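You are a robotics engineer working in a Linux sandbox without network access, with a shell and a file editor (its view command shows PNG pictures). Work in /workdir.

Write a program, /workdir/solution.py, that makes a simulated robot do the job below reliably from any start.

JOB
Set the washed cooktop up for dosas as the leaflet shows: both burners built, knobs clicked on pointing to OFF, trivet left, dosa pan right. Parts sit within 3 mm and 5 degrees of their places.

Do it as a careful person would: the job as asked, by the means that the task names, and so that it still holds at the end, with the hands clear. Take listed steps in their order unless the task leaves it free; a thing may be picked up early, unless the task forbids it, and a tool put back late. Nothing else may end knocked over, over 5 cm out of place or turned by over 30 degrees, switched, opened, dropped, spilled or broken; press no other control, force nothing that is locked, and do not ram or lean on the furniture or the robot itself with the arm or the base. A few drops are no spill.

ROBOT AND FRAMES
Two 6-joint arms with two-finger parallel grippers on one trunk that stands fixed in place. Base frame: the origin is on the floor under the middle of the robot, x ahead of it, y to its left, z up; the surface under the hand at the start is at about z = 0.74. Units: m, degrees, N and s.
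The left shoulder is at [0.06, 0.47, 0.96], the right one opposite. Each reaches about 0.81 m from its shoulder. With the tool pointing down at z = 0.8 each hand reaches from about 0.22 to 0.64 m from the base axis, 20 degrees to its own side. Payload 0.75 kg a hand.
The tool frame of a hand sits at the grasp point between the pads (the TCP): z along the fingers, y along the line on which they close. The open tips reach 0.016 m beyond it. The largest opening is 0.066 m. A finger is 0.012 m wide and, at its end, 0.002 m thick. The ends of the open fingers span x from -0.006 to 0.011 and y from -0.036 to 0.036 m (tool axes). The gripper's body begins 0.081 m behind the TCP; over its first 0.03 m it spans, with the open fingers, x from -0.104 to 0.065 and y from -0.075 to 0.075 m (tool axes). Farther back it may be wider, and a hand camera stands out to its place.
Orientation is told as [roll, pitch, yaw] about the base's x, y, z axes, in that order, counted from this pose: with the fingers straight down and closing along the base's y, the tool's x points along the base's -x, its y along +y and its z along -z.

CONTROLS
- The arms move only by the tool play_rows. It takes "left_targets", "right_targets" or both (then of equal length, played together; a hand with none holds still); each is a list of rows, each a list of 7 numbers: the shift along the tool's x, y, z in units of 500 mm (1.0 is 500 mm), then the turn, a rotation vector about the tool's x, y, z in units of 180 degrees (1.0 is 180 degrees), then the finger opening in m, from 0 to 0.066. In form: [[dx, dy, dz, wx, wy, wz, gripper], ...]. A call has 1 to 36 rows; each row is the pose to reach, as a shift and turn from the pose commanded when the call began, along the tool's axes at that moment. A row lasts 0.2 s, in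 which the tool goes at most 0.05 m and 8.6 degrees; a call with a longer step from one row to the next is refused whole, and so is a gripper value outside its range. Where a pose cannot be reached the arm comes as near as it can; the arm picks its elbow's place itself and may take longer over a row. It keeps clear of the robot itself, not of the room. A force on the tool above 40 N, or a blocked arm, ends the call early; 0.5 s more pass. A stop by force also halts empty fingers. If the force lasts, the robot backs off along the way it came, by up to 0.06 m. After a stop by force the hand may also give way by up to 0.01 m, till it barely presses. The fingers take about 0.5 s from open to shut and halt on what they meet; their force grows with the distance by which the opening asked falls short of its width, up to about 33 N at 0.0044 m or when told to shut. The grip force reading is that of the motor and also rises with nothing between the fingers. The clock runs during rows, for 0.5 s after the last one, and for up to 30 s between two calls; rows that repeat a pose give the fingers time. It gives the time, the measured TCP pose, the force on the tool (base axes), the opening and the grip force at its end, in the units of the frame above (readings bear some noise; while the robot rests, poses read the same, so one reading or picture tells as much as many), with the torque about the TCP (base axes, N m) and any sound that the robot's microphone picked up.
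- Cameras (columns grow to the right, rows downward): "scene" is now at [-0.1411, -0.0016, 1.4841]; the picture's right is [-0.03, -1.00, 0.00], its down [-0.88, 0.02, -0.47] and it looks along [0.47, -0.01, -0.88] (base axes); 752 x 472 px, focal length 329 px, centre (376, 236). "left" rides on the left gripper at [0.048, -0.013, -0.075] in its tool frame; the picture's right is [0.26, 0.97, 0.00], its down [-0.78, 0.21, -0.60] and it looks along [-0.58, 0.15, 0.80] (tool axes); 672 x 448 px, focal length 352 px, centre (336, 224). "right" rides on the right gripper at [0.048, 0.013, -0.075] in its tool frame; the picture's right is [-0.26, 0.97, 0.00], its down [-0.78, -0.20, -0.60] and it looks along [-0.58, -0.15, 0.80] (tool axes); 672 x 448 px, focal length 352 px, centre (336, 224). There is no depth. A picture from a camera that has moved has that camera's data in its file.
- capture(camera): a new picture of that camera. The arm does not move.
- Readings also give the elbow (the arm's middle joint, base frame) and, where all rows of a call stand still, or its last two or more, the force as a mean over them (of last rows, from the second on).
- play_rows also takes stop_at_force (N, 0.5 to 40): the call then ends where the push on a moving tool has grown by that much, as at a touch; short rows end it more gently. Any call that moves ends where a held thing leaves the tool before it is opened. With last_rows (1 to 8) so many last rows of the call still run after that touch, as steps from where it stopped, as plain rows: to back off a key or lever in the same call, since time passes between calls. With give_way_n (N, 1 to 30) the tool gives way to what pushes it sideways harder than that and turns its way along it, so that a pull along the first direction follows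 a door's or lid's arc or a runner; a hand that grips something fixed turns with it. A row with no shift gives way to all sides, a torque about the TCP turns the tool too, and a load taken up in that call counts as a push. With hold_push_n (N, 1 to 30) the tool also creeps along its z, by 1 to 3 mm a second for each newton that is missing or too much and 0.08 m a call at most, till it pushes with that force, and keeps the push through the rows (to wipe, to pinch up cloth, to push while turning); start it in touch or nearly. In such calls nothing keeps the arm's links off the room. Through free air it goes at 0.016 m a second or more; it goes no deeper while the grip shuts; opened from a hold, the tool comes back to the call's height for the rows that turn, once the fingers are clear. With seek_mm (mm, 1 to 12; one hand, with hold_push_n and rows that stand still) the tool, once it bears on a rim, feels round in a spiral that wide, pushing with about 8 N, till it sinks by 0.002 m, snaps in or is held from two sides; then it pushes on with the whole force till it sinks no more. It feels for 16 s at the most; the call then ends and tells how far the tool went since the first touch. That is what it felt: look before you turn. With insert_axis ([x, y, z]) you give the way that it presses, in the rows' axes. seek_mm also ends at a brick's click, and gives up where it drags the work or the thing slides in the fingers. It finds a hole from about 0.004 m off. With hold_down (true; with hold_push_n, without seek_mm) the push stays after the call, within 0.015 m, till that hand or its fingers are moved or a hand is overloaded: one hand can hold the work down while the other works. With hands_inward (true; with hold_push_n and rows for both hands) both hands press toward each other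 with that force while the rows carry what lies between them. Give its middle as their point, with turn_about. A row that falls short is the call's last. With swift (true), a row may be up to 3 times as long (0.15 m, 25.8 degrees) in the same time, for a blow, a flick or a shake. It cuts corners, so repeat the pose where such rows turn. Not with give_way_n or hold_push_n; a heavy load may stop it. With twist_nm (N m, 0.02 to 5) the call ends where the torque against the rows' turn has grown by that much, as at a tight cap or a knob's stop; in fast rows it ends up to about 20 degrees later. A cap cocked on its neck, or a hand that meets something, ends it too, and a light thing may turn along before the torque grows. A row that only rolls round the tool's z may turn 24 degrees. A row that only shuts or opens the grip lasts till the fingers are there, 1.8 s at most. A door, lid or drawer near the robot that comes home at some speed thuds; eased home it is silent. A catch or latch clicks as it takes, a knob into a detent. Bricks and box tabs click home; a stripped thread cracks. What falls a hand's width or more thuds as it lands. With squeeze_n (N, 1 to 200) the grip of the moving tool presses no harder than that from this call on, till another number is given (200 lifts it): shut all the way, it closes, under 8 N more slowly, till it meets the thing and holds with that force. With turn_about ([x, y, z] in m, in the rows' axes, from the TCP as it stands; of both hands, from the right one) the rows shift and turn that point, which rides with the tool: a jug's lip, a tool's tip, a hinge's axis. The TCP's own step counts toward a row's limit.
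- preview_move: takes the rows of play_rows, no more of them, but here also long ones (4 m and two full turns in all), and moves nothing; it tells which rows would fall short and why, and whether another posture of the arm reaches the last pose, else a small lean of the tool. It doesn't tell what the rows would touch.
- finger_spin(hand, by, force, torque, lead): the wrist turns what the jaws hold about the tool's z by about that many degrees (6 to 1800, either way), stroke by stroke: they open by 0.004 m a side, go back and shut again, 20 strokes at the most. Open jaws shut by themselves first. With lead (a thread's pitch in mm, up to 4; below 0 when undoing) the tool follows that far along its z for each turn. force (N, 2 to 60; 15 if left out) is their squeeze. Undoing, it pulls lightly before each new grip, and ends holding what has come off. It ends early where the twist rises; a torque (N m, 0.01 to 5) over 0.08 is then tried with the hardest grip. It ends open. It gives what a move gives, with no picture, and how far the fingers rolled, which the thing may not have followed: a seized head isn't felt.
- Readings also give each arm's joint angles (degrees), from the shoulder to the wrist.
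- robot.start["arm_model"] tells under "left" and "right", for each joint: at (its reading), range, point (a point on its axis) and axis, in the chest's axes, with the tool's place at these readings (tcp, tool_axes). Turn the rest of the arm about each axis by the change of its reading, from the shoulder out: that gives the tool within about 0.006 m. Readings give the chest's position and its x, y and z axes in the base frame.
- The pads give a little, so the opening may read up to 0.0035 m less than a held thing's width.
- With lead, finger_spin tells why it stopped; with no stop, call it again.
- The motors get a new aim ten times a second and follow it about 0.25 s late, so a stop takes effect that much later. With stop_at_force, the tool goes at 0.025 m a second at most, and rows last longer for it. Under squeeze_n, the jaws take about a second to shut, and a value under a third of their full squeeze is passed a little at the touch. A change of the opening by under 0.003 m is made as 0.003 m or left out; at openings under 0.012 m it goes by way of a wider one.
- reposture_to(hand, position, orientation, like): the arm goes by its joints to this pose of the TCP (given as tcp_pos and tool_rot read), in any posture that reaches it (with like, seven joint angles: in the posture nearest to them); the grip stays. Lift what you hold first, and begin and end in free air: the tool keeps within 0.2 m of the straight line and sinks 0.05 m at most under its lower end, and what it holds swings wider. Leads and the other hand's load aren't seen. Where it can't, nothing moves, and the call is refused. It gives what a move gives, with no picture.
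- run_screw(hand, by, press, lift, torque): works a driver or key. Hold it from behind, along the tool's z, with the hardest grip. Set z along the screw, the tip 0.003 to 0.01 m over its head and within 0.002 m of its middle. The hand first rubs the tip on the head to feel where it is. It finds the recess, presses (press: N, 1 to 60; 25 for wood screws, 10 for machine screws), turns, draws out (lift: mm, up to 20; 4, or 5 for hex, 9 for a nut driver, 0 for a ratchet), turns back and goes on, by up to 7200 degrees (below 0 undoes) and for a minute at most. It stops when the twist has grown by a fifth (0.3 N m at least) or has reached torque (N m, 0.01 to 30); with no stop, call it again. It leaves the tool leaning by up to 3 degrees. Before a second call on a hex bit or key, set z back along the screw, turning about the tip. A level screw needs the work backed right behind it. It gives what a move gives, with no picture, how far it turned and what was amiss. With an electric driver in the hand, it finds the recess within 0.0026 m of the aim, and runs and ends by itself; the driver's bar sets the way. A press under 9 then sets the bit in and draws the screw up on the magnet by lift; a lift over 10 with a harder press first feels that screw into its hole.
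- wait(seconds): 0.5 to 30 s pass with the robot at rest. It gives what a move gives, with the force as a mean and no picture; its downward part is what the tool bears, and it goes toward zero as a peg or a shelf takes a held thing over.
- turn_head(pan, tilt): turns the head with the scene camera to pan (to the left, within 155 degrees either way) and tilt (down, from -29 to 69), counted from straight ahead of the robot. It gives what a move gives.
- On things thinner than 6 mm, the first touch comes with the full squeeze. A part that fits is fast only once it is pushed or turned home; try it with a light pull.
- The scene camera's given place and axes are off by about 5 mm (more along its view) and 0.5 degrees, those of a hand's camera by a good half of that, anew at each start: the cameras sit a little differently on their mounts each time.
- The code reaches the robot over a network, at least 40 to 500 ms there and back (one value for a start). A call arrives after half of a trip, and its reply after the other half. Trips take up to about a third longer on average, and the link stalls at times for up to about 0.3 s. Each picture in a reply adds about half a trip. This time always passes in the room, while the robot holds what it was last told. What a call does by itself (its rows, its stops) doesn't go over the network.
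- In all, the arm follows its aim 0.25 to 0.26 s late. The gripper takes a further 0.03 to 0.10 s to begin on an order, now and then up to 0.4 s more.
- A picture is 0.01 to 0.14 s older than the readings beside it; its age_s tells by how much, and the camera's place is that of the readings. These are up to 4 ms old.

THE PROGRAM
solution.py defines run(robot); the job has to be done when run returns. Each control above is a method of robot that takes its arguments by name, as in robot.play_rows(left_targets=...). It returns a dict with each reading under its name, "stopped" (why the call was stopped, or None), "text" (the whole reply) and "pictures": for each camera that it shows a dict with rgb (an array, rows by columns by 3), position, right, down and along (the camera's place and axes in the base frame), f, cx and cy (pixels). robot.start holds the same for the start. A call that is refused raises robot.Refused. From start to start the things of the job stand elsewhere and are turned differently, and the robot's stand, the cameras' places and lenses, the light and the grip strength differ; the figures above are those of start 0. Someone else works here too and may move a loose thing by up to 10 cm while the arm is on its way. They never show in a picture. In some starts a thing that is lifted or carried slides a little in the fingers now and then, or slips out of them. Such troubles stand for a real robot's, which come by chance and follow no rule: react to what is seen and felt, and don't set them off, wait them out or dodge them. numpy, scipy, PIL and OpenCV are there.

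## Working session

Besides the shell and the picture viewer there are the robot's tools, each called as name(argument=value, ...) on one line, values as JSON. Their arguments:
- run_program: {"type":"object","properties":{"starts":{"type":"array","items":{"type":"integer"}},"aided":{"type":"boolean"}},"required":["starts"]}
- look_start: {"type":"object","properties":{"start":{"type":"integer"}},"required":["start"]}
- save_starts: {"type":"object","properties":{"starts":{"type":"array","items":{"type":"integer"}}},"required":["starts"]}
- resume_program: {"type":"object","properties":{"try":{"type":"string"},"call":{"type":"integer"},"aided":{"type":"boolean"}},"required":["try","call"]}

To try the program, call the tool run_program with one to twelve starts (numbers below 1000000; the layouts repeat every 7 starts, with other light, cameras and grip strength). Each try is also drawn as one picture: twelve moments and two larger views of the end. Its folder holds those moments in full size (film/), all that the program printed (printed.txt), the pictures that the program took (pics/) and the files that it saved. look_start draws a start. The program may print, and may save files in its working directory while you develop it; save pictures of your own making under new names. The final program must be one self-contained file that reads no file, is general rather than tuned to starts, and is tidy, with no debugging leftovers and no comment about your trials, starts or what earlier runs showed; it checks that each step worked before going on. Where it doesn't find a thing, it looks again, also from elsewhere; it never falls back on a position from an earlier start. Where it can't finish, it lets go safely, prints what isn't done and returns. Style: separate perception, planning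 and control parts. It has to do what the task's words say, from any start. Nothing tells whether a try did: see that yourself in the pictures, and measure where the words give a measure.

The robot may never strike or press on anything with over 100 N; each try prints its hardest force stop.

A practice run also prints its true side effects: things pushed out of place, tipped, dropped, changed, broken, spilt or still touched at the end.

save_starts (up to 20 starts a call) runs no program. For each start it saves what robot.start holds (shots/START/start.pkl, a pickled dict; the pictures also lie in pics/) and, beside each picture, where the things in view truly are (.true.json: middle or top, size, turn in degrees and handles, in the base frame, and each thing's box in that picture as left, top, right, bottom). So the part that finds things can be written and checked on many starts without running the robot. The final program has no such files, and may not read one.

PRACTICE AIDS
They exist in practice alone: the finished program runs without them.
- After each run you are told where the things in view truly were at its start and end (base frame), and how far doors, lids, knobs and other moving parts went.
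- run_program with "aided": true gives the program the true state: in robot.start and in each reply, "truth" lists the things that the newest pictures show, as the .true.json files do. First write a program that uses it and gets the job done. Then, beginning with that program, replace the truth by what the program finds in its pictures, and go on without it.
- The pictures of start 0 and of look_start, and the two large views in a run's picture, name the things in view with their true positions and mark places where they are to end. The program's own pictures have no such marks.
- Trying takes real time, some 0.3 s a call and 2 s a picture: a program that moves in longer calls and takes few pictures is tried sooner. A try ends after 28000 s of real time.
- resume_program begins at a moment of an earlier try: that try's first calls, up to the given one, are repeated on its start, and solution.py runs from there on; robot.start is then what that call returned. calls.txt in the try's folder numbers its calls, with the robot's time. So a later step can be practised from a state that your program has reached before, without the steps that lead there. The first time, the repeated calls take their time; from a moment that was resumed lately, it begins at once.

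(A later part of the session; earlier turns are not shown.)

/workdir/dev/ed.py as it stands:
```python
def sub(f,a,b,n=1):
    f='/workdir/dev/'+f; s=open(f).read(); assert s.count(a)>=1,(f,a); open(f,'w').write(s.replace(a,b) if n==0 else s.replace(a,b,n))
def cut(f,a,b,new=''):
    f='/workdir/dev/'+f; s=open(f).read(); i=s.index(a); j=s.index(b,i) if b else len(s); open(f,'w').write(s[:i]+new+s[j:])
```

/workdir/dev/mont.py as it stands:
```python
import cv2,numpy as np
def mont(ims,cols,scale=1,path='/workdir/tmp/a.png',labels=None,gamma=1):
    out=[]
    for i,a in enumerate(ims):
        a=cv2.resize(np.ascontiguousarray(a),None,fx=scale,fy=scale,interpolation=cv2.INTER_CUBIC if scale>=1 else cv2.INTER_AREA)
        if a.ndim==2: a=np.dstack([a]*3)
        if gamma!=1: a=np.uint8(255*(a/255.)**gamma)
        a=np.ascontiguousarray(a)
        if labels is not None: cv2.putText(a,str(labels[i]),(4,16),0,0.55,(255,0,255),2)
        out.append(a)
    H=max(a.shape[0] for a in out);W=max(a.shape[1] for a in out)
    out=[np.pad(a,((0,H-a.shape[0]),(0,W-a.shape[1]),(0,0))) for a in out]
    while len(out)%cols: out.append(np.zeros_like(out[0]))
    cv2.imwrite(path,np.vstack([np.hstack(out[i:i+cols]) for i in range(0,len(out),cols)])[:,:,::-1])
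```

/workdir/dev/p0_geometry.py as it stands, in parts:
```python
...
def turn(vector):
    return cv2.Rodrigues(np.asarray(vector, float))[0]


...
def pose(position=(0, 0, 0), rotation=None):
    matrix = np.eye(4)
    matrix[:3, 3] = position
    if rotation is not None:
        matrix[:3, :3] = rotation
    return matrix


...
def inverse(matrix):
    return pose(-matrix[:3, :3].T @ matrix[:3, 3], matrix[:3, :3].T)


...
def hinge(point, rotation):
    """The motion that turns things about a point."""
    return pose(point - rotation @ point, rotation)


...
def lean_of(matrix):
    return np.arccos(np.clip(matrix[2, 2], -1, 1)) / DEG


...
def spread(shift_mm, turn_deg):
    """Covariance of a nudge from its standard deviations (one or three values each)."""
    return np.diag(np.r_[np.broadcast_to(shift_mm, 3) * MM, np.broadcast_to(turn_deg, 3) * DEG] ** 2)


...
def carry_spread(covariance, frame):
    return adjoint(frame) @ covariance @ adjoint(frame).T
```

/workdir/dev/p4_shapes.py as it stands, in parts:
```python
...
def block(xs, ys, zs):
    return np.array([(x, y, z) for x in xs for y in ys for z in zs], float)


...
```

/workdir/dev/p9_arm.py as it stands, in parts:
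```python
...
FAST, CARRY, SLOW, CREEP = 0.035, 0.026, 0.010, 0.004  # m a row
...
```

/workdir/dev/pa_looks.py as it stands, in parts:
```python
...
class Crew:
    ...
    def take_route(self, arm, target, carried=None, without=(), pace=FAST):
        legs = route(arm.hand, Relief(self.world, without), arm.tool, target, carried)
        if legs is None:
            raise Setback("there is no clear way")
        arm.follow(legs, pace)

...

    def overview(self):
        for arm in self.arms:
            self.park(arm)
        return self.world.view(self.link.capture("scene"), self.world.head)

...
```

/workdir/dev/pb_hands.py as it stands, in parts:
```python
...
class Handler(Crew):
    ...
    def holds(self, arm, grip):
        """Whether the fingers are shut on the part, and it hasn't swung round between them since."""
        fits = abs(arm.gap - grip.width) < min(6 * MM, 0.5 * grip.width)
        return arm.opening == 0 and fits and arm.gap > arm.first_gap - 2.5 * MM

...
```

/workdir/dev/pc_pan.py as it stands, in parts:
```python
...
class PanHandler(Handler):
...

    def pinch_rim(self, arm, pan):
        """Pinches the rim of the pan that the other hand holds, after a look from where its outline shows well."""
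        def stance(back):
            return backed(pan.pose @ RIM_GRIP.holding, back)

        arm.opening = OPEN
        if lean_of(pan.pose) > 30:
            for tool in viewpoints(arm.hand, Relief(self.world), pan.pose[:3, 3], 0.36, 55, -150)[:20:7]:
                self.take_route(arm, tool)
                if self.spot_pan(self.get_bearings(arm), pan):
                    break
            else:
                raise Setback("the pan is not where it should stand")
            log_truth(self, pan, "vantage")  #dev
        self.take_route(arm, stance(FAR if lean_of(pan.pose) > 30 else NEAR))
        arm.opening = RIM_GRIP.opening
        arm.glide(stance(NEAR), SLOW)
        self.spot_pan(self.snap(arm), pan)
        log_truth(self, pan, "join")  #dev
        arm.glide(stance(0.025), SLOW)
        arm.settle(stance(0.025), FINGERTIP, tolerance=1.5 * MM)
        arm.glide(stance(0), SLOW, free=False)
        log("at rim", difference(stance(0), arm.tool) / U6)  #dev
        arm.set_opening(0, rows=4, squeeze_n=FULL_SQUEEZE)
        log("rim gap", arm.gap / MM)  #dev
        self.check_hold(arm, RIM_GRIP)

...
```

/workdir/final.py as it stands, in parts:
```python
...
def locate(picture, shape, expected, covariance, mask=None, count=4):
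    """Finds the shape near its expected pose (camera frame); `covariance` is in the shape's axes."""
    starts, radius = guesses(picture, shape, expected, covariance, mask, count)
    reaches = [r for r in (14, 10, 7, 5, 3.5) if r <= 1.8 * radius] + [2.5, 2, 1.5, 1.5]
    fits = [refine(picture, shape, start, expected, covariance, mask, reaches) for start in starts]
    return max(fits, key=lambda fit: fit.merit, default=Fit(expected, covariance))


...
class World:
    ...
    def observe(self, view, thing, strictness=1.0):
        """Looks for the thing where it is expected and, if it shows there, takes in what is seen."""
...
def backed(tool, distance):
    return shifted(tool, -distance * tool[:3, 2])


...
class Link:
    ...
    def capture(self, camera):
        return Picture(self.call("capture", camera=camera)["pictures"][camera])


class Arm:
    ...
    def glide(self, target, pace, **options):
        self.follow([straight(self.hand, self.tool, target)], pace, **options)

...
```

```bash
cd /workdir; cat dev/p5_world.py; cat dev/drv.py; cat tmp/t_p61.py; cat tmp/sw1.py
```

```text
from p4_shapes import *  #dev

# ======================================================================================
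# Perception 3: one Kalman filter for the poses of the things and the errors of arms and cameras.
# ======================================================================================

FIT_FLOOR = spread(0.15, 0.05)


def leeway(shape, shift_mm, lean_deg, yaw_deg):
    """The spread of a part's pose; a round part's yaw doesn't matter."""
    return spread(shift_mm, (lean_deg, lean_deg, yaw_deg if shape.period else 0.05))


def slack(held, shift_mm, turn_deg):
    """The spread of a held part's pose, from how it may shift and turn about the fingertips, in tool axes."""
    return carry_spread(spread(shift_mm, turn_deg), inverse(held) @ pose((0.004, 0, 0.008))) + FIT_FLOOR


class HeadCamera:
    name, least_merit = "scene", 1.3
    prior = spread((5, 5, 8), 0.5)

    def __init__(self):
        self.errors = np.zeros(6)

    def viewpoint(self, picture, errors):
        return picture.camera @ nudge(errors)


class Hand:
    """Where a hand and its camera truly are. `errors` holds the joints' zero offsets, the flex of shoulder
    and elbow, fixed nudges of the arm's foot and tool, and a nudge that only holds near the present posture."""
    least_merit = 1.15
    FOOT, TOOL, LOCAL = slice(8, 14), slice(14, 20), slice(20, 26)
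    LOCAL_SPREAD = spread(0.45, 0.15)
    prior = block_diag(np.diag([1.5, 1.3, 1.3, 2.5, 2.5, 3.2, 0.25, 0.3]) ** 2,
                       spread((3, 3, 2), 0.1), spread(0.8, 0.25), LOCAL_SPREAD)

    def __init__(self, name, start):
        self.name, self.side = name, SIDES[name]
        self.linkage = Linkage(self.side, np.add(start["chest position"], start["arm_model"][name]["point"][1]))
        self.mount = self.told_mount = nominal_mount(self.side)
        camera = Picture(start["pictures"][name]).camera
        self.reading_offset = (read_tool(start, name) @ self.told_mount - camera)[:3, 3]
        self.errors = np.zeros(len(self.prior))
        self.last_joints = np.zeros(6)

    def offsets(self, joints, errors):
        return errors[:6] + np.r_[0, errors[6:8], 0, 0, 0] * gravity_sag(joints)

    def tool(self, joints, errors=None):
        errors = self.errors if errors is None else errors
        ideal = self.linkage.tool(joints + self.offsets(joints, errors))
        return nudge(errors[self.FOOT]) @ ideal @ nudge(errors[self.TOOL] + errors[self.LOCAL])

    def joints_for(self, tool):
        """The joint readings at which the hand truly has this pose."""
        foot, tip = nudge(self.errors[self.FOOT]), nudge(self.errors[self.TOOL] + self.errors[self.LOCAL])
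        ideal = self.linkage.joints(inverse(foot) @ tool @ inverse(tip))
        return ideal - self.offsets(ideal, self.errors)

    def joints_in(self, picture):
        return self.linkage.joints(shifted(picture.camera, self.reading_offset) @ inverse(self.told_mount))

    def viewpoint(self, picture, errors):
        return self.tool(self.joints_in(picture), errors) @ self.mount

    def find_mount(self, pictures, gap):
        """Fits the camera's seat to the fingers, which stay dark while the background changes."""
        backdrop = pictures[0].with_pixels(np.percentile([picture.rgb for picture in pictures], 80, axis=0))
        expected = inverse(nominal_mount(self.side))
        covariance = carry_spread(MOUNT_SPREAD, inverse(expected))
        fit = locate(backdrop, Fingers(gap), expected, covariance, count=6)
        for _ in range(2):
            fit = refine(backdrop, Fingers(gap), fit.pose, expected, covariance, reaches=(8, 5, 3, 2, 1.5, 1.5))
        log("mount", self.name, fit.support, difference(inverse(expected), inverse(fit.pose)) / U6)  #dev
        if fit.support > 0.6:
            self.mount = inverse(fit.pose)
        return fit.support > 0.6


def read_tool(readings, name):
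    rotation = Rotation.from_euler("xyz", readings[name + "_tool_rot"], degrees=True).as_matrix()
    return pose(readings[name + "_tcp_pos"], rotation @ FINGERS_DOWN)


@dataclass(eq=False)
class Thing:
    """`pose` is in the base frame (None while unknown), but in the tool frame while a hand holds it."""
    shape: object
    pose: np.ndarray = None
    holder: Hand = None
    fallen: bool = False
    prior = np.zeros((6, 6))


@dataclass
class View:
    picture: Picture
    camera: object
    gap: float = 0.0

    @property
    def eye(self):
        return self.camera.viewpoint(self.picture, self.camera.errors)


class World:
    def __init__(self, start, shapes):
        self.head = HeadCamera()
        self.hands = {name: Hand(name, start) for name in SIDES}
        self.cooktop = Thing(Cooktop())
        self.parts = [Thing(shape) for shape in shapes]
        self.cameras = [self.head, *self.hands.values()]
        members = self.cameras + [self.cooktop] + self.parts
        ends = np.cumsum([len(member.prior) for member in members])
        self.span = {member: np.arange(end - len(member.prior), end) for member, end in zip(members, ends)}
        self.covariance = block_diag(*(member.prior for member in members))

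    @property
    def table_height(self):
        return self.cooktop.pose[2, 3] - Cooktop.ABOVE_TABLE

    def put(self, thing, where, covariance, holder=None):
        """Starts a thing's estimate afresh. That of a free part is relative to the cooktop."""
        thing.pose, thing.holder = where, holder
        own, cooktop = self.span[thing], self.span[self.cooktop]
        free = holder is None and thing is not self.cooktop
        tie = adjoint(inverse(where) @ self.cooktop.pose) if free else np.zeros((6, 6))
        self.covariance[own, :] = tie @ self.covariance[cooktop, :]
        self.covariance[:, own] = self.covariance[:, cooktop] @ tie.T
        self.loosen(thing, covariance)

    def loosen(self, thing, covariance):
        self.covariance[np.ix_(self.span[thing], self.span[thing])] += covariance

    def fade_local_error(self, hand, joints):
        kept = np.exp(-np.abs(joints - hand.last_joints).max() / 30)
        hand.last_joints = joints
        hand.errors[hand.LOCAL] *= kept
        local = self.span[hand][hand.LOCAL]
        self.covariance[local, :] *= kept
        self.covariance[:, local] *= kept
        self.covariance[np.ix_(local, local)] += (1 - kept ** 2) * hand.LOCAL_SPREAD

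    def view(self, picture, camera, gap=0.0):
        if camera is not self.head:
            self.fade_local_error(camera, camera.joints_in(picture))
            picture.blocked = widened(Fingers(gap).cover(picture, inverse(camera.mount)), 4)
        return View(picture, camera, gap)

    def relative(self, view, thing, errors):
        """The thing's pose in the camera's frame."""
        if thing.holder is not None:
            return inverse(thing.holder.mount) @ thing.pose
        return inverse(view.camera.viewpoint(view.picture, errors)) @ thing.pose

    def predict(self, view, thing):
        """Where the thing should show, how sure that is, and how it depends on the filter's state."""
        errors = view.camera.errors
        expected = self.relative(view, thing, errors)
        slopes = np.zeros((6, len(self.covariance)))
        slopes[:, self.span[thing]] = np.eye(6)
        if thing.holder is None:
            for index, step in zip(self.span[view.camera], np.eye(len(errors)) * 1e-5):
                slopes[:, index] = difference(expected, self.relative(view, thing, errors + step)) / 1e-5
        return expected, slopes @ self.covariance @ slopes.T + FIT_FLOOR, slopes

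    def hidden(self, view, top, counts):
        """The pixels where the robot, or one of the things that count, may cover what ends at the height `top`."""
        mask, from_base = np.zeros_like(view.picture.blocked), inverse(view.eye)
        for other in filter(counts, [self.cooktop] + self.parts):
            if other.pose is None or other.holder not in (None, view.camera):
                continue
            placed = other.pose if other.holder is None else view.eye @ inverse(other.holder.mount) @ other.pose
            for hull in other.shape.hulls:
                points = apply(placed, hull)
                if points[:, 2].max() > top - 0.002 and not (other is self.cooktop and top > placed[2, 3] - 0.02):
                    paint_hull(mask, view.picture, apply(from_base, points))
        if top < PLATFORM[0, 2] - 0.01:
            paint_hull(mask, view.picture, apply(from_base, PLATFORM))
        return widened(mask, 2) | view.picture.blocked

    def share_in_sight(self, view, thing):
        """How much of the thing's outline the picture should show."""
        expected = self.relative(view, thing, view.camera.errors)
        if expected[2, 3] < 0.02:
            return 0.0
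        outline = thing.shape.outline(inverse(expected)[:3, 3])
        return len(Trace(view.picture, outline, expected, self.mask_for(view, thing)).pixels) / max(len(outline), 1)

    def mask_for(self, view, thing):
        expected = self.relative(view, thing, view.camera.errors)
        return self.hidden(view, (view.eye @ expected)[2, 3] + thing.shape.height, lambda other: other is not thing)

    def match(self, view, thing):
        """How well the thing's outline fits the picture, without taking anything in."""
        return locate(view.picture, thing.shape, *self.predict(view, thing)[:2], self.mask_for(view, thing)).merit

    def observe(self, view, thing, strictness=1.0):
        """Looks for the thing where it is expected and, if it shows there, takes in what is seen."""
        expected, covariance, slopes = self.predict(view, thing)
        mask = self.mask_for(view, thing)
        fit = locate(view.picture, thing.shape, expected, covariance, mask)
        good = fit.support >= strictness * thing.shape.least_support and fit.length >= 12 and fit.surprise < 5.5
        log_fit(self, view, thing, expected, fit, mask, good)  #dev
        if not good:
            return None
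        if fit.surprise > 0.5 and norm(difference(expected, fit.pose)[:3]) > 5 * MM:
            self.correct(self.covariance @ slopes.T @ np.linalg.solve(covariance, difference(expected, fit.pose)))
            expected, covariance, slopes = self.predict(view, thing)
            fit = refine(view.picture, thing.shape, fit.pose, expected, covariance, mask, (2, 1.5))
        gain = self.covariance @ slopes.T @ np.linalg.inv(covariance)
        self.correct(gain @ difference(expected, fit.pose))
        self.covariance -= gain @ (covariance - fit.covariance) @ gain.T
        self.covariance = (self.covariance + self.covariance.T) / 2
        return fit

    def correct(self, step):
        for camera in self.cameras:
            camera.errors += step[self.span[camera]]
        for thing in [self.cooktop] + self.parts:
            if thing.pose is not None:
                thing.pose = thing.pose @ nudge(step[self.span[thing]])
from pd_job import *
import pd_job,devlog,pickle,traceback
def main(robot,resume=None,go=None,draw=True):
    devlog.S.update(f=open('log.txt','w'),keep=True,draw=draw); pickle.dump(robot.start,open('start.pkl','wb'))
    try:
        if resume: (go or Cook.work)(devlog.resumed(robot,*resume))
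        else: pd_job.run(robot)
    except Exception: print(traceback.format_exc()[-300:]); log(traceback.format_exc())
    log_save()
import sys; sys.path.insert(0,'/workdir/dev')
from drv import *
def go(c):
    place=c.places[-1]; pan=place.part; goal=c.aim_for(place); left,right=c.arms; tools={a:a.tool for a in c.arms}; P=pan.pose.copy()
    def show(i):
        c.link.capture('scene'); t=[t for t in devlog.S['truth'] if 'dosa' in t['name']][0]; R=c.link.readings
        print(i,t['centre'],t['yaw'],t['tilt'],[round(a.gap*1000,1) for a in c.arms],R['left_contact_force'],R['right_contact_force'],R['left_gripper_force'])
    for deeper in (0,0,-2,4):
        left.load=0; left.set_opening(RIM_GRIP.opening); left.glide(backed(tools[left],0.02),SLOW)
        right.load=-3; right.glide(tools[right],SLOW,free=False); left.settle(backed(tools[left],0.02),FINGERTIP)
        left.glide(backed(tools[left],-deeper*MM),SLOW,free=False); left.set_opening(0,rows=4,squeeze_n=200); show('grip %d'%deeper)
        pan.pose=P.copy(); c.take_weight(pan,0.35,0.7,1)
        up,across=plan_carry(pan,goal); holds=c.holds_on(pan)
        for i in (0,1,2):
            try: follow({arm:[c.bearing_leg(arm,[s@h for s in up[i:i+1]])] for arm,h in holds.items()},0.7*SLOW)
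            except Setback as e: print(e)
            show(i)
        follow({arm:[c.bearing_leg(arm,[tools[arm]])] for arm in c.arms},0.7*SLOW,free=False)
def run(robot): main(robot,('077_start61',418),go,draw=False)
import sys; sys.path.insert(0,'/workdir/dev')
from drv import *
from viz import overlay
from mont import mont
import time
ims=[]
for run,st,picks in (('080_start60','080_start60/state_416.pkl',(0,1,2,5)),('079_start61','077_start61/state_418.pkl',(0,5))):
    n,c=pickle.load(open('runs/'+st,'rb')); L=pickle.load(open('runs/'+run+'/log.pkl','rb')); pan=c.places[-1].part; w=c.world
    holds=c.holds_on(pan); P=[];
    for name,k,r in L:
        if 'left_tcp_pos' in r: rd=r
        if name=='capture' and 'scene' in r['pictures']: P.append((r,rd if 'rd' in dir() else c.link.readings))
    for i in picks:
        r,rd=P[i]; c.link.readings=rd if i or run[:3]=='079' else c.link.readings; view=w.view(Picture(r['pictures']['scene']),w.head)
        arm=c.arms[0] if run[:3]=='080' else c.arms[1]
        here=arm.tool@inverse(holds[arm]); pivot=apply(holds[arm],FINGERTIP); t0=time.time()
        cov=carry_spread(spread(4,6),pose(pivot)); fits=[]
        for a in block(*[(-15,0,15)]*3):
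            e=inverse(view.eye)@here@hinge(pivot,turn(a*DEG))
            fits.append((locate(view.picture,pan.shape,e,cov,None,count=2),a))
        f,a=max(fits,key=lambda x:x[0].merit); W=view.eye@f.pose; t=[t for t in r['truth'] if 'dosa' in t['name']][0]
        print(run,i,a,'sup %.2f'%f.support,'next',np.round(sorted([x[0].support for x in fits])[::-1][1:6],2),(apply(W,(0,0,.012))-t['centre'])*1000,'lean',round(lean_of(W)),t['tilt'],'yaw',round(yaw_of(W)),t['yaw'],'%.1fs'%(time.time()-t0))
        ims.append(overlay(view.picture,[(pan.shape,f.pose,None)],2,crop=(220,130)))
mont(ims,3,1,labels=list(range(len(ims))))
```

```bash
cd /workdir; sed -n 215,354p dev/p1_edges.py; cat dev/p6_search.py; grep -n "class Pan" -A48 dev/p4_shapes.py; cat tmp/t_p60.py
```

```text
    share = np.sqrt(trace.weight / trace.weight.sum())[:, None]
    _, sizes, axes = np.linalg.svd(share * trace.across @ root, full_matrices=False)
    for radius in (2, 3, 4, 6, 8, 11):
        halves = np.floor(2.6 * sizes / radius + 0.4).astype(int)
        if np.prod(2.0 * halves + 1) < 16000:
            break
    grid = np.stack(np.meshgrid(*(np.arange(-h, h + 1) * radius / max(s, 1e-9) for h, s in zip(halves, sizes))), -1)
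    grid = grid.reshape(-1, 6)
    grid = grid[np.linalg.norm(grid, axis=1) < 3.3]
    deltas = grid @ axes @ root.T
    pixels = np.float32(trace.pixels) + (np.float32(deltas) @ np.float32(trace.motion).reshape(-1, 6).T
                                         ).reshape(len(grid), -1, 2)
    score = edge_strength(picture, trace, pixels, radius) @ trace.weight / trace.weight.sum() - 0.006 * (grid ** 2).sum(1)
    best = []
    for _ in range(count if radius < 6 else 3 * count):
        index = np.argmax(score)
        if np.isfinite(score[index]):
            best.append(expected @ nudge(deltas[index]))
        score[np.linalg.norm((grid - grid[index]) * sizes, axis=1) < 1.8 * radius] = -np.inf
    return best, radius


def locate(picture, shape, expected, covariance, mask=None, count=4):
    """Finds the shape near its expected pose (camera frame); `covariance` is in the shape's axes."""
    starts, radius = guesses(picture, shape, expected, covariance, mask, count)
    reaches = [r for r in (14, 10, 7, 5, 3.5) if r <= 1.8 * radius] + [2.5, 2, 1.5, 1.5]
    fits = [refine(picture, shape, start, expected, covariance, mask, reaches) for start in starts]
    return max(fits, key=lambda fit: fit.merit, default=Fit(expected, covariance))


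def circle(radius, height, sign, channel=GREY, weight=1.0, step=1.2 * MM, centre=(0, 0), arc=(0, 360)):
    count = int(np.clip(radius * (arc[1] - arc[0]) * DEG / step, 12, 300))
    angle = (arc[0] + (np.arange(count) + 0.5) * (arc[1] - arc[0]) / count) * DEG
    out = np.c_[np.cos(angle), np.sin(angle), 0 * angle]
    tangent = np.cross(UP, out) * radius * (arc[1] - arc[0]) * DEG / count
    return Outline.of(out * radius + [*centre, height], tangent, out, sign, channel, weight)


def segment(first, last, out, sign, channel=GREY, weight=1.0, step=1.2 * MM, trim=0.6 * MM):
    first, last = np.asarray(first, float), np.asarray(last, float)
    length, along = norm(last - first) - 2 * trim, unit(last - first)
    count = max(1, int(round(length / step)))
    points = first + (trim + (np.arange(count)[:, None] + 0.5) * length / count) * along
    return Outline.of(points, along * length / count, out, sign, channel, weight)


def chain(corners, sign, **options):
    """The sides between level corners that run counter-clockwise round a thing."""
    corners = np.asarray(corners, float)
    return Outline.join([segment(a, b, np.cross(b - a, UP), sign, **options) for a, b in zip(corners, corners[1:])])


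def rectangle(x0, x1, y0, y1, height, sign, **options):
    return chain([(x, y, height) for x, y in ((x0, y0), (x1, y0), (x1, y1), (x0, y1), (x0, y0))], sign, **options)


def flanks(lower, upper, eye, sign, channel=GREY, weight=1.0, centre=(0, 0)):
    """The two silhouette lines of an upright cone between two (radius, height) pairs."""
    slope = (lower[0] - upper[0]) / (upper[1] - lower[1])
    towards = eye[:2] - centre
    cosine = (lower[0] + slope * (lower[1] - eye[2])) / max(norm(towards), 1e-6)
    lines = []
    for side in (-1, 1) if abs(cosine) < 0.98 else ():
        angle = np.arctan2(towards[1], towards[0]) + side * np.arccos(cosine)
        out = np.array([np.cos(angle), np.sin(angle), 0])
        ends = [out * radius + [*centre, height] for radius, height in (lower, upper)]
        lines.append(segment(*ends, out + slope * UP, sign, channel, weight, step=MM))
    return lines


def prism(corners, low, high, eye, sign, **options):
    """The silhouette of a counter-clockwise polygon that is drawn out along z."""
    corners = np.asarray(corners, float)
    following = np.roll(corners, -1, 0)
    outs = unit(np.cross(np.c_[following - corners, np.zeros(len(corners))], UP))
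    facing = ((eye[:2] - corners) * outs[:, :2]).sum(1) > 0
    lines = []
    for index, (first, last, out) in enumerate(zip(corners, following, outs)):
        for height, cap in ((low, -1), (high, 1)):
            if facing[index] != (cap * (eye[2] - height) > 0) and norm(last - first) > 1.5 * MM:
                lines.append(segment((*first, height), (*last, height), out + cap * UP, sign, **options))
        if facing[index] != facing[index - 1] and high - low > 4 * MM:
            lines.append(segment((*first, low), (*first, high), out + outs[index - 1], sign, **options))
    return lines


def silhouette(core, half_width, half_height, eye, side):
    """The outer (side 1) or inner (side -1) silhouette of a level bar of oval section round a core line."""
    out = unit(core.out)
    normal = unit(np.cross(core.tangent, eye - core.points))
    normal *= side * np.where((normal * out).sum(1, keepdims=True) < 0, -1, 1)
    sideways, upward = half_width * (normal * out).sum(1, keepdims=True), half_height * normal[:, 2:]
    offset = (half_width * sideways * out + half_height * upward * UP) / np.hypot(sideways, upward)
    return replace(core, points=core.points + offset, out=normal)


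def tinted(outline, sign, weight=1.0):
    """The same edges as they show in yellowness, which tells a grey thing from its shadow."""
    return Outline.of(outline.points, outline.tangent, outline.out, sign, YELLOW, weight)


class Lathe:
    """A body of revolution, from its counter-clockwise (radius, height) profile in mm."""
    CELL = 0.25

    def __init__(self, profile, rims, step=1.2 * MM):
        self.profile = np.array(profile, float) * MM
        self.rims, self.step = rims, step
        cells = np.int32(np.rint(np.array(profile) / self.CELL))
        inside = np.zeros(cells.max(0)[::-1] + 2, np.uint8)
        cv2.fillPoly(inside, [cells], 1)
        self.inside = cv2.erode(inside, np.ones((3, 3), np.uint8))
        self.inside[0] = 0
        self.steps = np.geomspace(1.2 * MM, 2.2 * self.profile.max(), 26)

    def pierced(self, points, directions):
        samples = (points[:, None] + self.steps[:, None] * unit(directions)[:, None]) / (self.CELL * MM)
        row = np.clip(np.rint(samples[..., 2]), 0, self.inside.shape[0] - 1).astype(int)
        column = np.minimum(np.rint(np.hypot(samples[..., 0], samples[..., 1])), self.inside.shape[1] - 1).astype(int)
        return self.inside[row, column].any(1)

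    def outline(self, eye, sign, channel=GREY, inner_weight=0.5):
        """Silhouettes take the given sign and channel; edges within the body may have either sign."""
        sides = np.roll(self.profile, -1, 0) - self.profile
        normals = unit(sides[:, ::-1] * [1, -1])
        lines = []
        for index in self.rims:
            rim = circle(*self.profile[index], sign, channel, step=self.step)
            radial, upward = normals[index] + normals[index - 1]
            rim.out = rim.out * radial + UP * upward
            lines.append(rim)
        for corner, side in zip(self.profile, sides):
            if side[1] > 3 * MM:
                lines += flanks(corner, corner + side, eye, sign, channel)
        edges = Outline.join(lines)
        edges = edges[~self.pierced(edges.points, eye - edges.points)]
        inner = self.pierced(edges.points, edges.points - eye)
        edges.sign[inner], edges.channel[inner] = 0, GREY
        edges.weight[inner] *= inner_weight
        return edges
from p5_world import *  #dev

# ======================================================================================
# Perception 4: searching a picture for parts whose place isn't known.
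# ======================================================================================

TABLE_X, TABLE_Y, TILE = (0.15, 0.95), (-0.8, 0.7), 0.1


@dataclass
class Sighting:
    shape: Part
    pose: np.ndarray
    merit: float


def floors(world, points):
    """The height of the table or the cooktop at these points."""
    x, y, _ = apply(inverse(world.cooktop.pose), points).T
    on_top = (Cooktop.FRONT < x) & (x < Cooktop.BACK) & (np.abs(y) < Cooktop.HALF_WIDTH)
    return world.table_height + on_top * Cooktop.ABOVE_TABLE


def scan_tile(world, view, shape, middle, mask):
    """The best-matching (score, pose) of a shape within one tile of the table or the cooktop."""
    picture, from_base = view.picture, inverse(view.eye)
    pixel_size = norm(apply(from_base, middle)) / picture.focal
    radius = int(np.clip(np.rint(3.2 * MM / pixel_size), 1, 5))
    steps = np.linspace(-TILE / 2, TILE / 2, int(TILE / (1.5 * radius * pixel_size)) + 2)
    places = middle + block(steps, steps, (0,))
    places = places[np.abs(floors(world, places) - middle[2]) < MM]
    places = places[picture.shows(picture.project(apply(from_base, places)), picture.blocked * 0, border=-60)]
    best = (0.0, None)
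    for yaw in shape.scan_turns if len(places) else ():
        placed = from_base @ flat_pose(*middle, yaw)
        trace = Trace(picture, shape.outline(inverse(placed)[:3, 3]), placed, whole=True, most=90)
        if len(trace.pixels) < 8:
            continue
        pixels = picture.project(np.float32(trace.points) + np.float32((places - middle) @ from_base[:3, :3].T)[:, None])
        seen = picture.shows(pixels, mask) * trace.weight / trace.weight.sum()
        scores = (edge_strength(picture, trace, pixels, radius) * seen).sum(1) / np.maximum(seen.sum(1), 0.7)
        if scores.max() > best[0]:
            best = (scores.max(), flat_pose(*places[scores.argmax()], yaw))
    return best


def sight(view, shape, near, mask, askew=False, head_start=0.0):
    """Fits the shape close to a pose, whichever way it is turned; the pose's own turn gets the head start."""
    covariance = spread((4, 4, 2), (0.6, 0.6, 8 if shape.period else 0.1)) + askew * shape.askew
    fits = [locate(view.picture, shape, inverse(view.eye) @ near @ flat_pose(0, 0, 0, yaw), covariance, mask, count=2)
            for yaw in range(0, shape.period or 1, 30)]
    fit = max(fits, key=lambda fit: fit.merit + head_start * (fit is fits[0]))
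    whole = Trace(view.picture, shape.outline(inverse(fit.pose)[:3, 3]), fit.pose, whole=True).weight.sum()
    found = view.eye @ fit.pose
    merit = fit.support * min(fit.length / (0.6 * whole + 1e-6), 1) / shape.least_support
    return Sighting(shape, found if askew else flat_pose(*found[:2, 3], near[2, 3], yaw_of(found)), merit)


def search(world, view, shape, near, count, askew, reach=0.17):
    """Sightings of a shape anywhere in the picture, or within `reach` of a point."""
    tiles = block(np.arange(*TABLE_X, TILE), np.arange(*TABLE_Y, TILE), (0,)) + [TILE / 2, TILE / 2, 0]
    if near is not None:
        tiles = tiles[np.hypot(*(tiles - near)[:, :2].T) < reach + TILE / 2]
    levels = {height: world.hidden(view, height + shape.height, lambda thing: thing is world.cooktop)
              for height in (world.table_height, world.cooktop.pose[2, 3])}
    peaks = [(*scan_tile(world, view, shape, tile + height * UP, mask), mask)
             for tile in tiles for height, mask in levels.items()
             if norm(tile + height * UP - view.eye[:3, 3]) < 14 * shape.radius + 0.6]
    tried, sightings = [], []
    for score, where, mask in sorted(peaks, key=lambda peak: -peak[0]):
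        if score < 0.2 or len(tried) == count or taken(world, shape, where, askew):
            continue
        if all(norm((where - other)[:3, 3]) > 0.015 for other in tried):
            found = sight(view, shape, where, mask, askew)
            tried.append(found.pose)
            log("  sighting", shape.name, found.pose[:3, 3] / MM, score, found.merit)  #dev
            rivals = {type(part.shape): part.shape for part in world.parts
                      if 0.7 < part.shape.radius / shape.radius < 1.4 and type(part.shape) is not type(shape)}
            if found.merit >= view.camera.least_merit and all(
                    sight(view, rival, found.pose, mask).merit < found.merit for rival in rivals.values()):
                sightings.append(found)
    return sightings


def taken(world, shape, where, askew):
    """Whether a known part already lies there. One that lies askew may do so on a larger one."""
    return any(norm((part.pose - where)[:2, 3]) < 0.55 * (part.shape.radius + shape.radius)
               and (part.shape.name == shape.name or abs(part.pose[2, 3] - where[2, 3]) < 0.004)
               and not (askew and part.shape.radius > 1.5 * shape.radius)
               for part in world.parts if part.pose is not None and part.holder is None)


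def adopt(world, view, part, sighting, askew):
    """Takes a sighting for a missing part, if it bears a closer look."""
    if not taken(world, sighting.shape, sighting.pose, askew):
        part.shape = sighting.shape
        world.put(part, sighting.pose, leeway(part.shape, (8, 8, 1.5), 0.4, 4) + askew * part.shape.askew)
        if not world.observe(view, part):
            part.pose = None
        else: log("found", type(part.shape).__name__, part.pose[:3, 3] / MM, yaw_of(part.pose), lean_of(part.pose), sighting.merit, askew)  #dev


def discover(world, view, near=None):
    """Searches a picture for the parts that are missing. They may have toppled; one that has fallen may lie askew."""
    for name in dict.fromkeys(part.shape.name for part in world.parts if part.pose is None):
        missing = [part for part in world.parts if part.pose is None and part.shape.name == name]
        missing.sort(key=lambda part: not part.fallen)
        askew = missing[0].fallen
        sightings = [sighting for shape in missing[0].shape.guises
                     for sighting in search(world, view, shape, near, 2 + len(missing), askew)]
        for sighting, part in product(sorted(sightings, key=lambda sighting: -sighting.merit), missing):
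            if part.pose is None:
                adopt(world, view, part, sighting, askew)
201:class Pan(Part):
202-    """Its ears lie along x."""
203-    name, period = "dosa pan", 180
204-    HALF_EAR = np.array([(121.3, -32, 19.7), (134.2, -26.5, 20.5), (149.3, -20.8, 21.4), (161.3, -14.9, 22.1),
205-                         (169.2, -9.9, 22.7), (173.6, -3.8, 23)]) * MM
206-    EAR = np.vstack([HALF_EAR, HALF_EAR[::-1] * [1, -1, 1]])
207-    RIM = Outline.join([circle(0.1237, 0.0206, 1, step=2 * MM, arc=(18 + half, 162 + half)) for half in (0, 180)])
208-    FOOT, WALL_SLOPE = circle(0.102, 0, 1, step=2 * MM), 0.87
209-    EARS = Outline.join([chain(ear, 1, trim=0) for ear in (EAR, EAR * [-1, -1, 1])])
210-    hulls = [drum((100, 0), (125.5, 20.5), (123.5, 24), count=73)] + [
211-        np.vstack([ear + 3 * MM * UP, ear - 1.5 * MM * UP]) for ear in (EAR, EAR * [-1, 1, 1])]
212-
213-    def outline(self, eye):
214-        body = silhouette(self.RIM, 0.1 * MM, 0.8 * MM, eye, 1)
215-        if eye[2] < -0.05:
216-            body = Outline.join([body[self.faces(body, eye)],
217-                                 self.FOOT[~self.faces(self.FOOT, eye)]])
218-        return Outline.join([body, silhouette(self.EARS, 0.8 * MM, 1.5 * MM, eye, 1)])
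219-
220-    def faces(self, edge, eye):
221-        """Where along an edge the outside of the wall faces the eye."""
222-        normals = unit(edge.points * [1, 1, 0]) * self.WALL_SLOPE - UP
223-        return ((eye - edge.points) * normals).sum(1) > 0
import sys; sys.path.insert(0,'/workdir/dev')
from drv import *
def go(c):
    place=c.places[-1]; pan=place.part; goal=c.aim_for(place); left,right=c.arms
    def show(i):
        view=c.world.view(c.link.capture('scene'),c.world.head); t=[t for t in devlog.S['truth'] if 'dosa' in t['name']][0]; R=c.link.readings
        print(i,t['centre'],t['yaw'],t['tilt'],[round(a.gap*1000,1) for a in c.arms],R['left_contact_force'],R['right_contact_force'])
    show('before'); tools={a:a.tool for a in c.arms}; checkpoint(c)
    c.take_weight(pan,0.35,0.7,1)
    up,across=plan_carry(pan,goal); holds=c.holds_on(pan)
    for i in range(0,3):
        if i==1: right.opening=0.014
        try: follow({arm:[c.bearing_leg(arm,[s@h for s in up[i:i+1]])] for arm,h in holds.items()},0.7*SLOW)
        except Setback as e: print(e)
        show(i)
    right.load=0; right.set_opening(0.03); right.glide(backed(right.tool,NEAR),SLOW); show('right away')
    left.load=0; left.glide(tools[left],SLOW,free=False); show('left back'); checkpoint(c)
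    c.link.capture('left'); c.link.capture('right')
def run(robot): main(robot,('077_start60',415),go,draw=False)
```

```bash
cd /workdir/dev; python3 - <<'E'
from ed import *
sub('p6_search.py','''def search(world, view, shape, near, count, askew, reach=0.17):''','''def swung(view, shape, where, pivot):
    """The best fit of a shape that may have swung away from a pose, about a point of its own."""
    covariance = carry_spread(spread(4, 6), pose(pivot))
    starts = [inverse(view.eye) @ where @ hinge(pivot, turn(angles * DEG)) for angles in block(*[(-15, 0, 15)] * 3)]
    return max((locate(view.picture, shape, start, covariance, count=2) for start in starts), key=lambda fit: fit.merit)


def search(world, view, shape, near, count, askew, reach=0.17):''')
sub('pa_looks.py','''    def overview(self):''','''    def glance(self):
        """A view from the head, with the cooktop taken in."""
        view = self.world.view(self.link.capture("scene"), self.world.head)
        self.world.observe(view, self.world.cooktop)
        return view

    def overview(self):''')
cut('pc_pan.py','''    def pinch_rim(self, arm, pan):''','''        arm.opening = RIM_GRIP.opening
        arm.glide(stance(NEAR), SLOW)''','''    def pinch_rim(self, arm, pan):
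        """Pinches the rim of the pan that the other hand holds."""
        def stance(back):
            return backed(pan.pose @ RIM_GRIP.holding, back)

        arm.opening = OPEN
        self.take_route(arm, stance(FAR if lean_of(pan.pose) > 30 else NEAR))
''')
E
sed -n '/def pinch_rim/,/def check_pinches/p' pc_pan.py; grep -n "^PLATFORM\|^NEAR\|^FAR\|FAR =\|NEAR," p*.py | head; cat ed.py
```

```text
    def pinch_rim(self, arm, pan):
        """Pinches the rim of the pan that the other hand holds."""
        def stance(back):
            return backed(pan.pose @ RIM_GRIP.holding, back)

        arm.opening = OPEN
        self.take_route(arm, stance(FAR if lean_of(pan.pose) > 30 else NEAR))
        arm.opening = RIM_GRIP.opening
        arm.glide(stance(NEAR), SLOW)
        self.spot_pan(self.snap(arm), pan)
        log_truth(self, pan, "join")  #dev
        arm.glide(stance(0.025), SLOW)
        arm.settle(stance(0.025), FINGERTIP, tolerance=1.5 * MM)
        arm.glide(stance(0), SLOW, free=False)
        log("at rim", difference(stance(0), arm.tool) / U6)  #dev
        arm.set_opening(0, rows=4, squeeze_n=FULL_SQUEEZE)
        log("rim gap", arm.gap / MM)  #dev
        self.check_hold(arm, RIM_GRIP)

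    def stand_up(self, pan):
        """Stands the pan in the lane, with both hands on it. If that fails, it is laid down again where it was."""
        left, right = self.arms
        self.pinch_ear(right, pan, WEDGED_PINCH)
        steps = plan_rearing(self.world, pan)
        try:
            self.lead_ear(right, steps[1:])
            self.expect_pan(pan, right.tool @ inverse(EAR_PINCH.holding), 7, 5)
            self.link.capture("scene"); log_truth(self, pan, "reared"); checkpoint(self)  #dev
            for tries_left in (2, 1, 0):
                try:
                    return self.pinch_rim(left, pan)
                except Setback as setback:
                    log("SETBACK in join", setback)  #dev
                    if left.opening == 0:
                        left.set_opening(RIM_GRIP.opening)
                    left.glide(backed(left.tool, NEAR), SLOW)
                    self.world.loosen(pan, spread(5, 3))
                    if not tries_left:
                        raise
        except Setback:
            self.miss(pan)
            if right.gap > 2 * MM:
                self.lead_ear(right, steps[nearest([tool for _, tool in steps], right.tool)::-1])
            raise

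    def check_pinches(self, *arms):
p1_edges.py:82:        values = cv2.remap(image, flat[..., 0], flat[..., 1], cv2.INTER_LINEAR, borderMode=cv2.BORDER_REPLICATE)
p4_shapes.py:29:PLATFORM = block((-0.3, 0.185), (-0.62, 0.62), (0.835,))
p8_grips.py:8:NEAR, FAR = 0.04, 0.12  # how far the hand stands back from a grip to look at the part
def sub(f,a,b,n=1):
    f='/workdir/dev/'+f; s=open(f).read(); assert s.count(a)>=1,(f,a); open(f,'w').write(s.replace(a,b) if n==0 else s.replace(a,b,n))
def cut(f,a,b,new=''):
    f='/workdir/dev/'+f; s=open(f).read(); i=s.index(a); j=s.index(b,i) if b else len(s); open(f,'w').write(s[:i]+new+s[j:])
```

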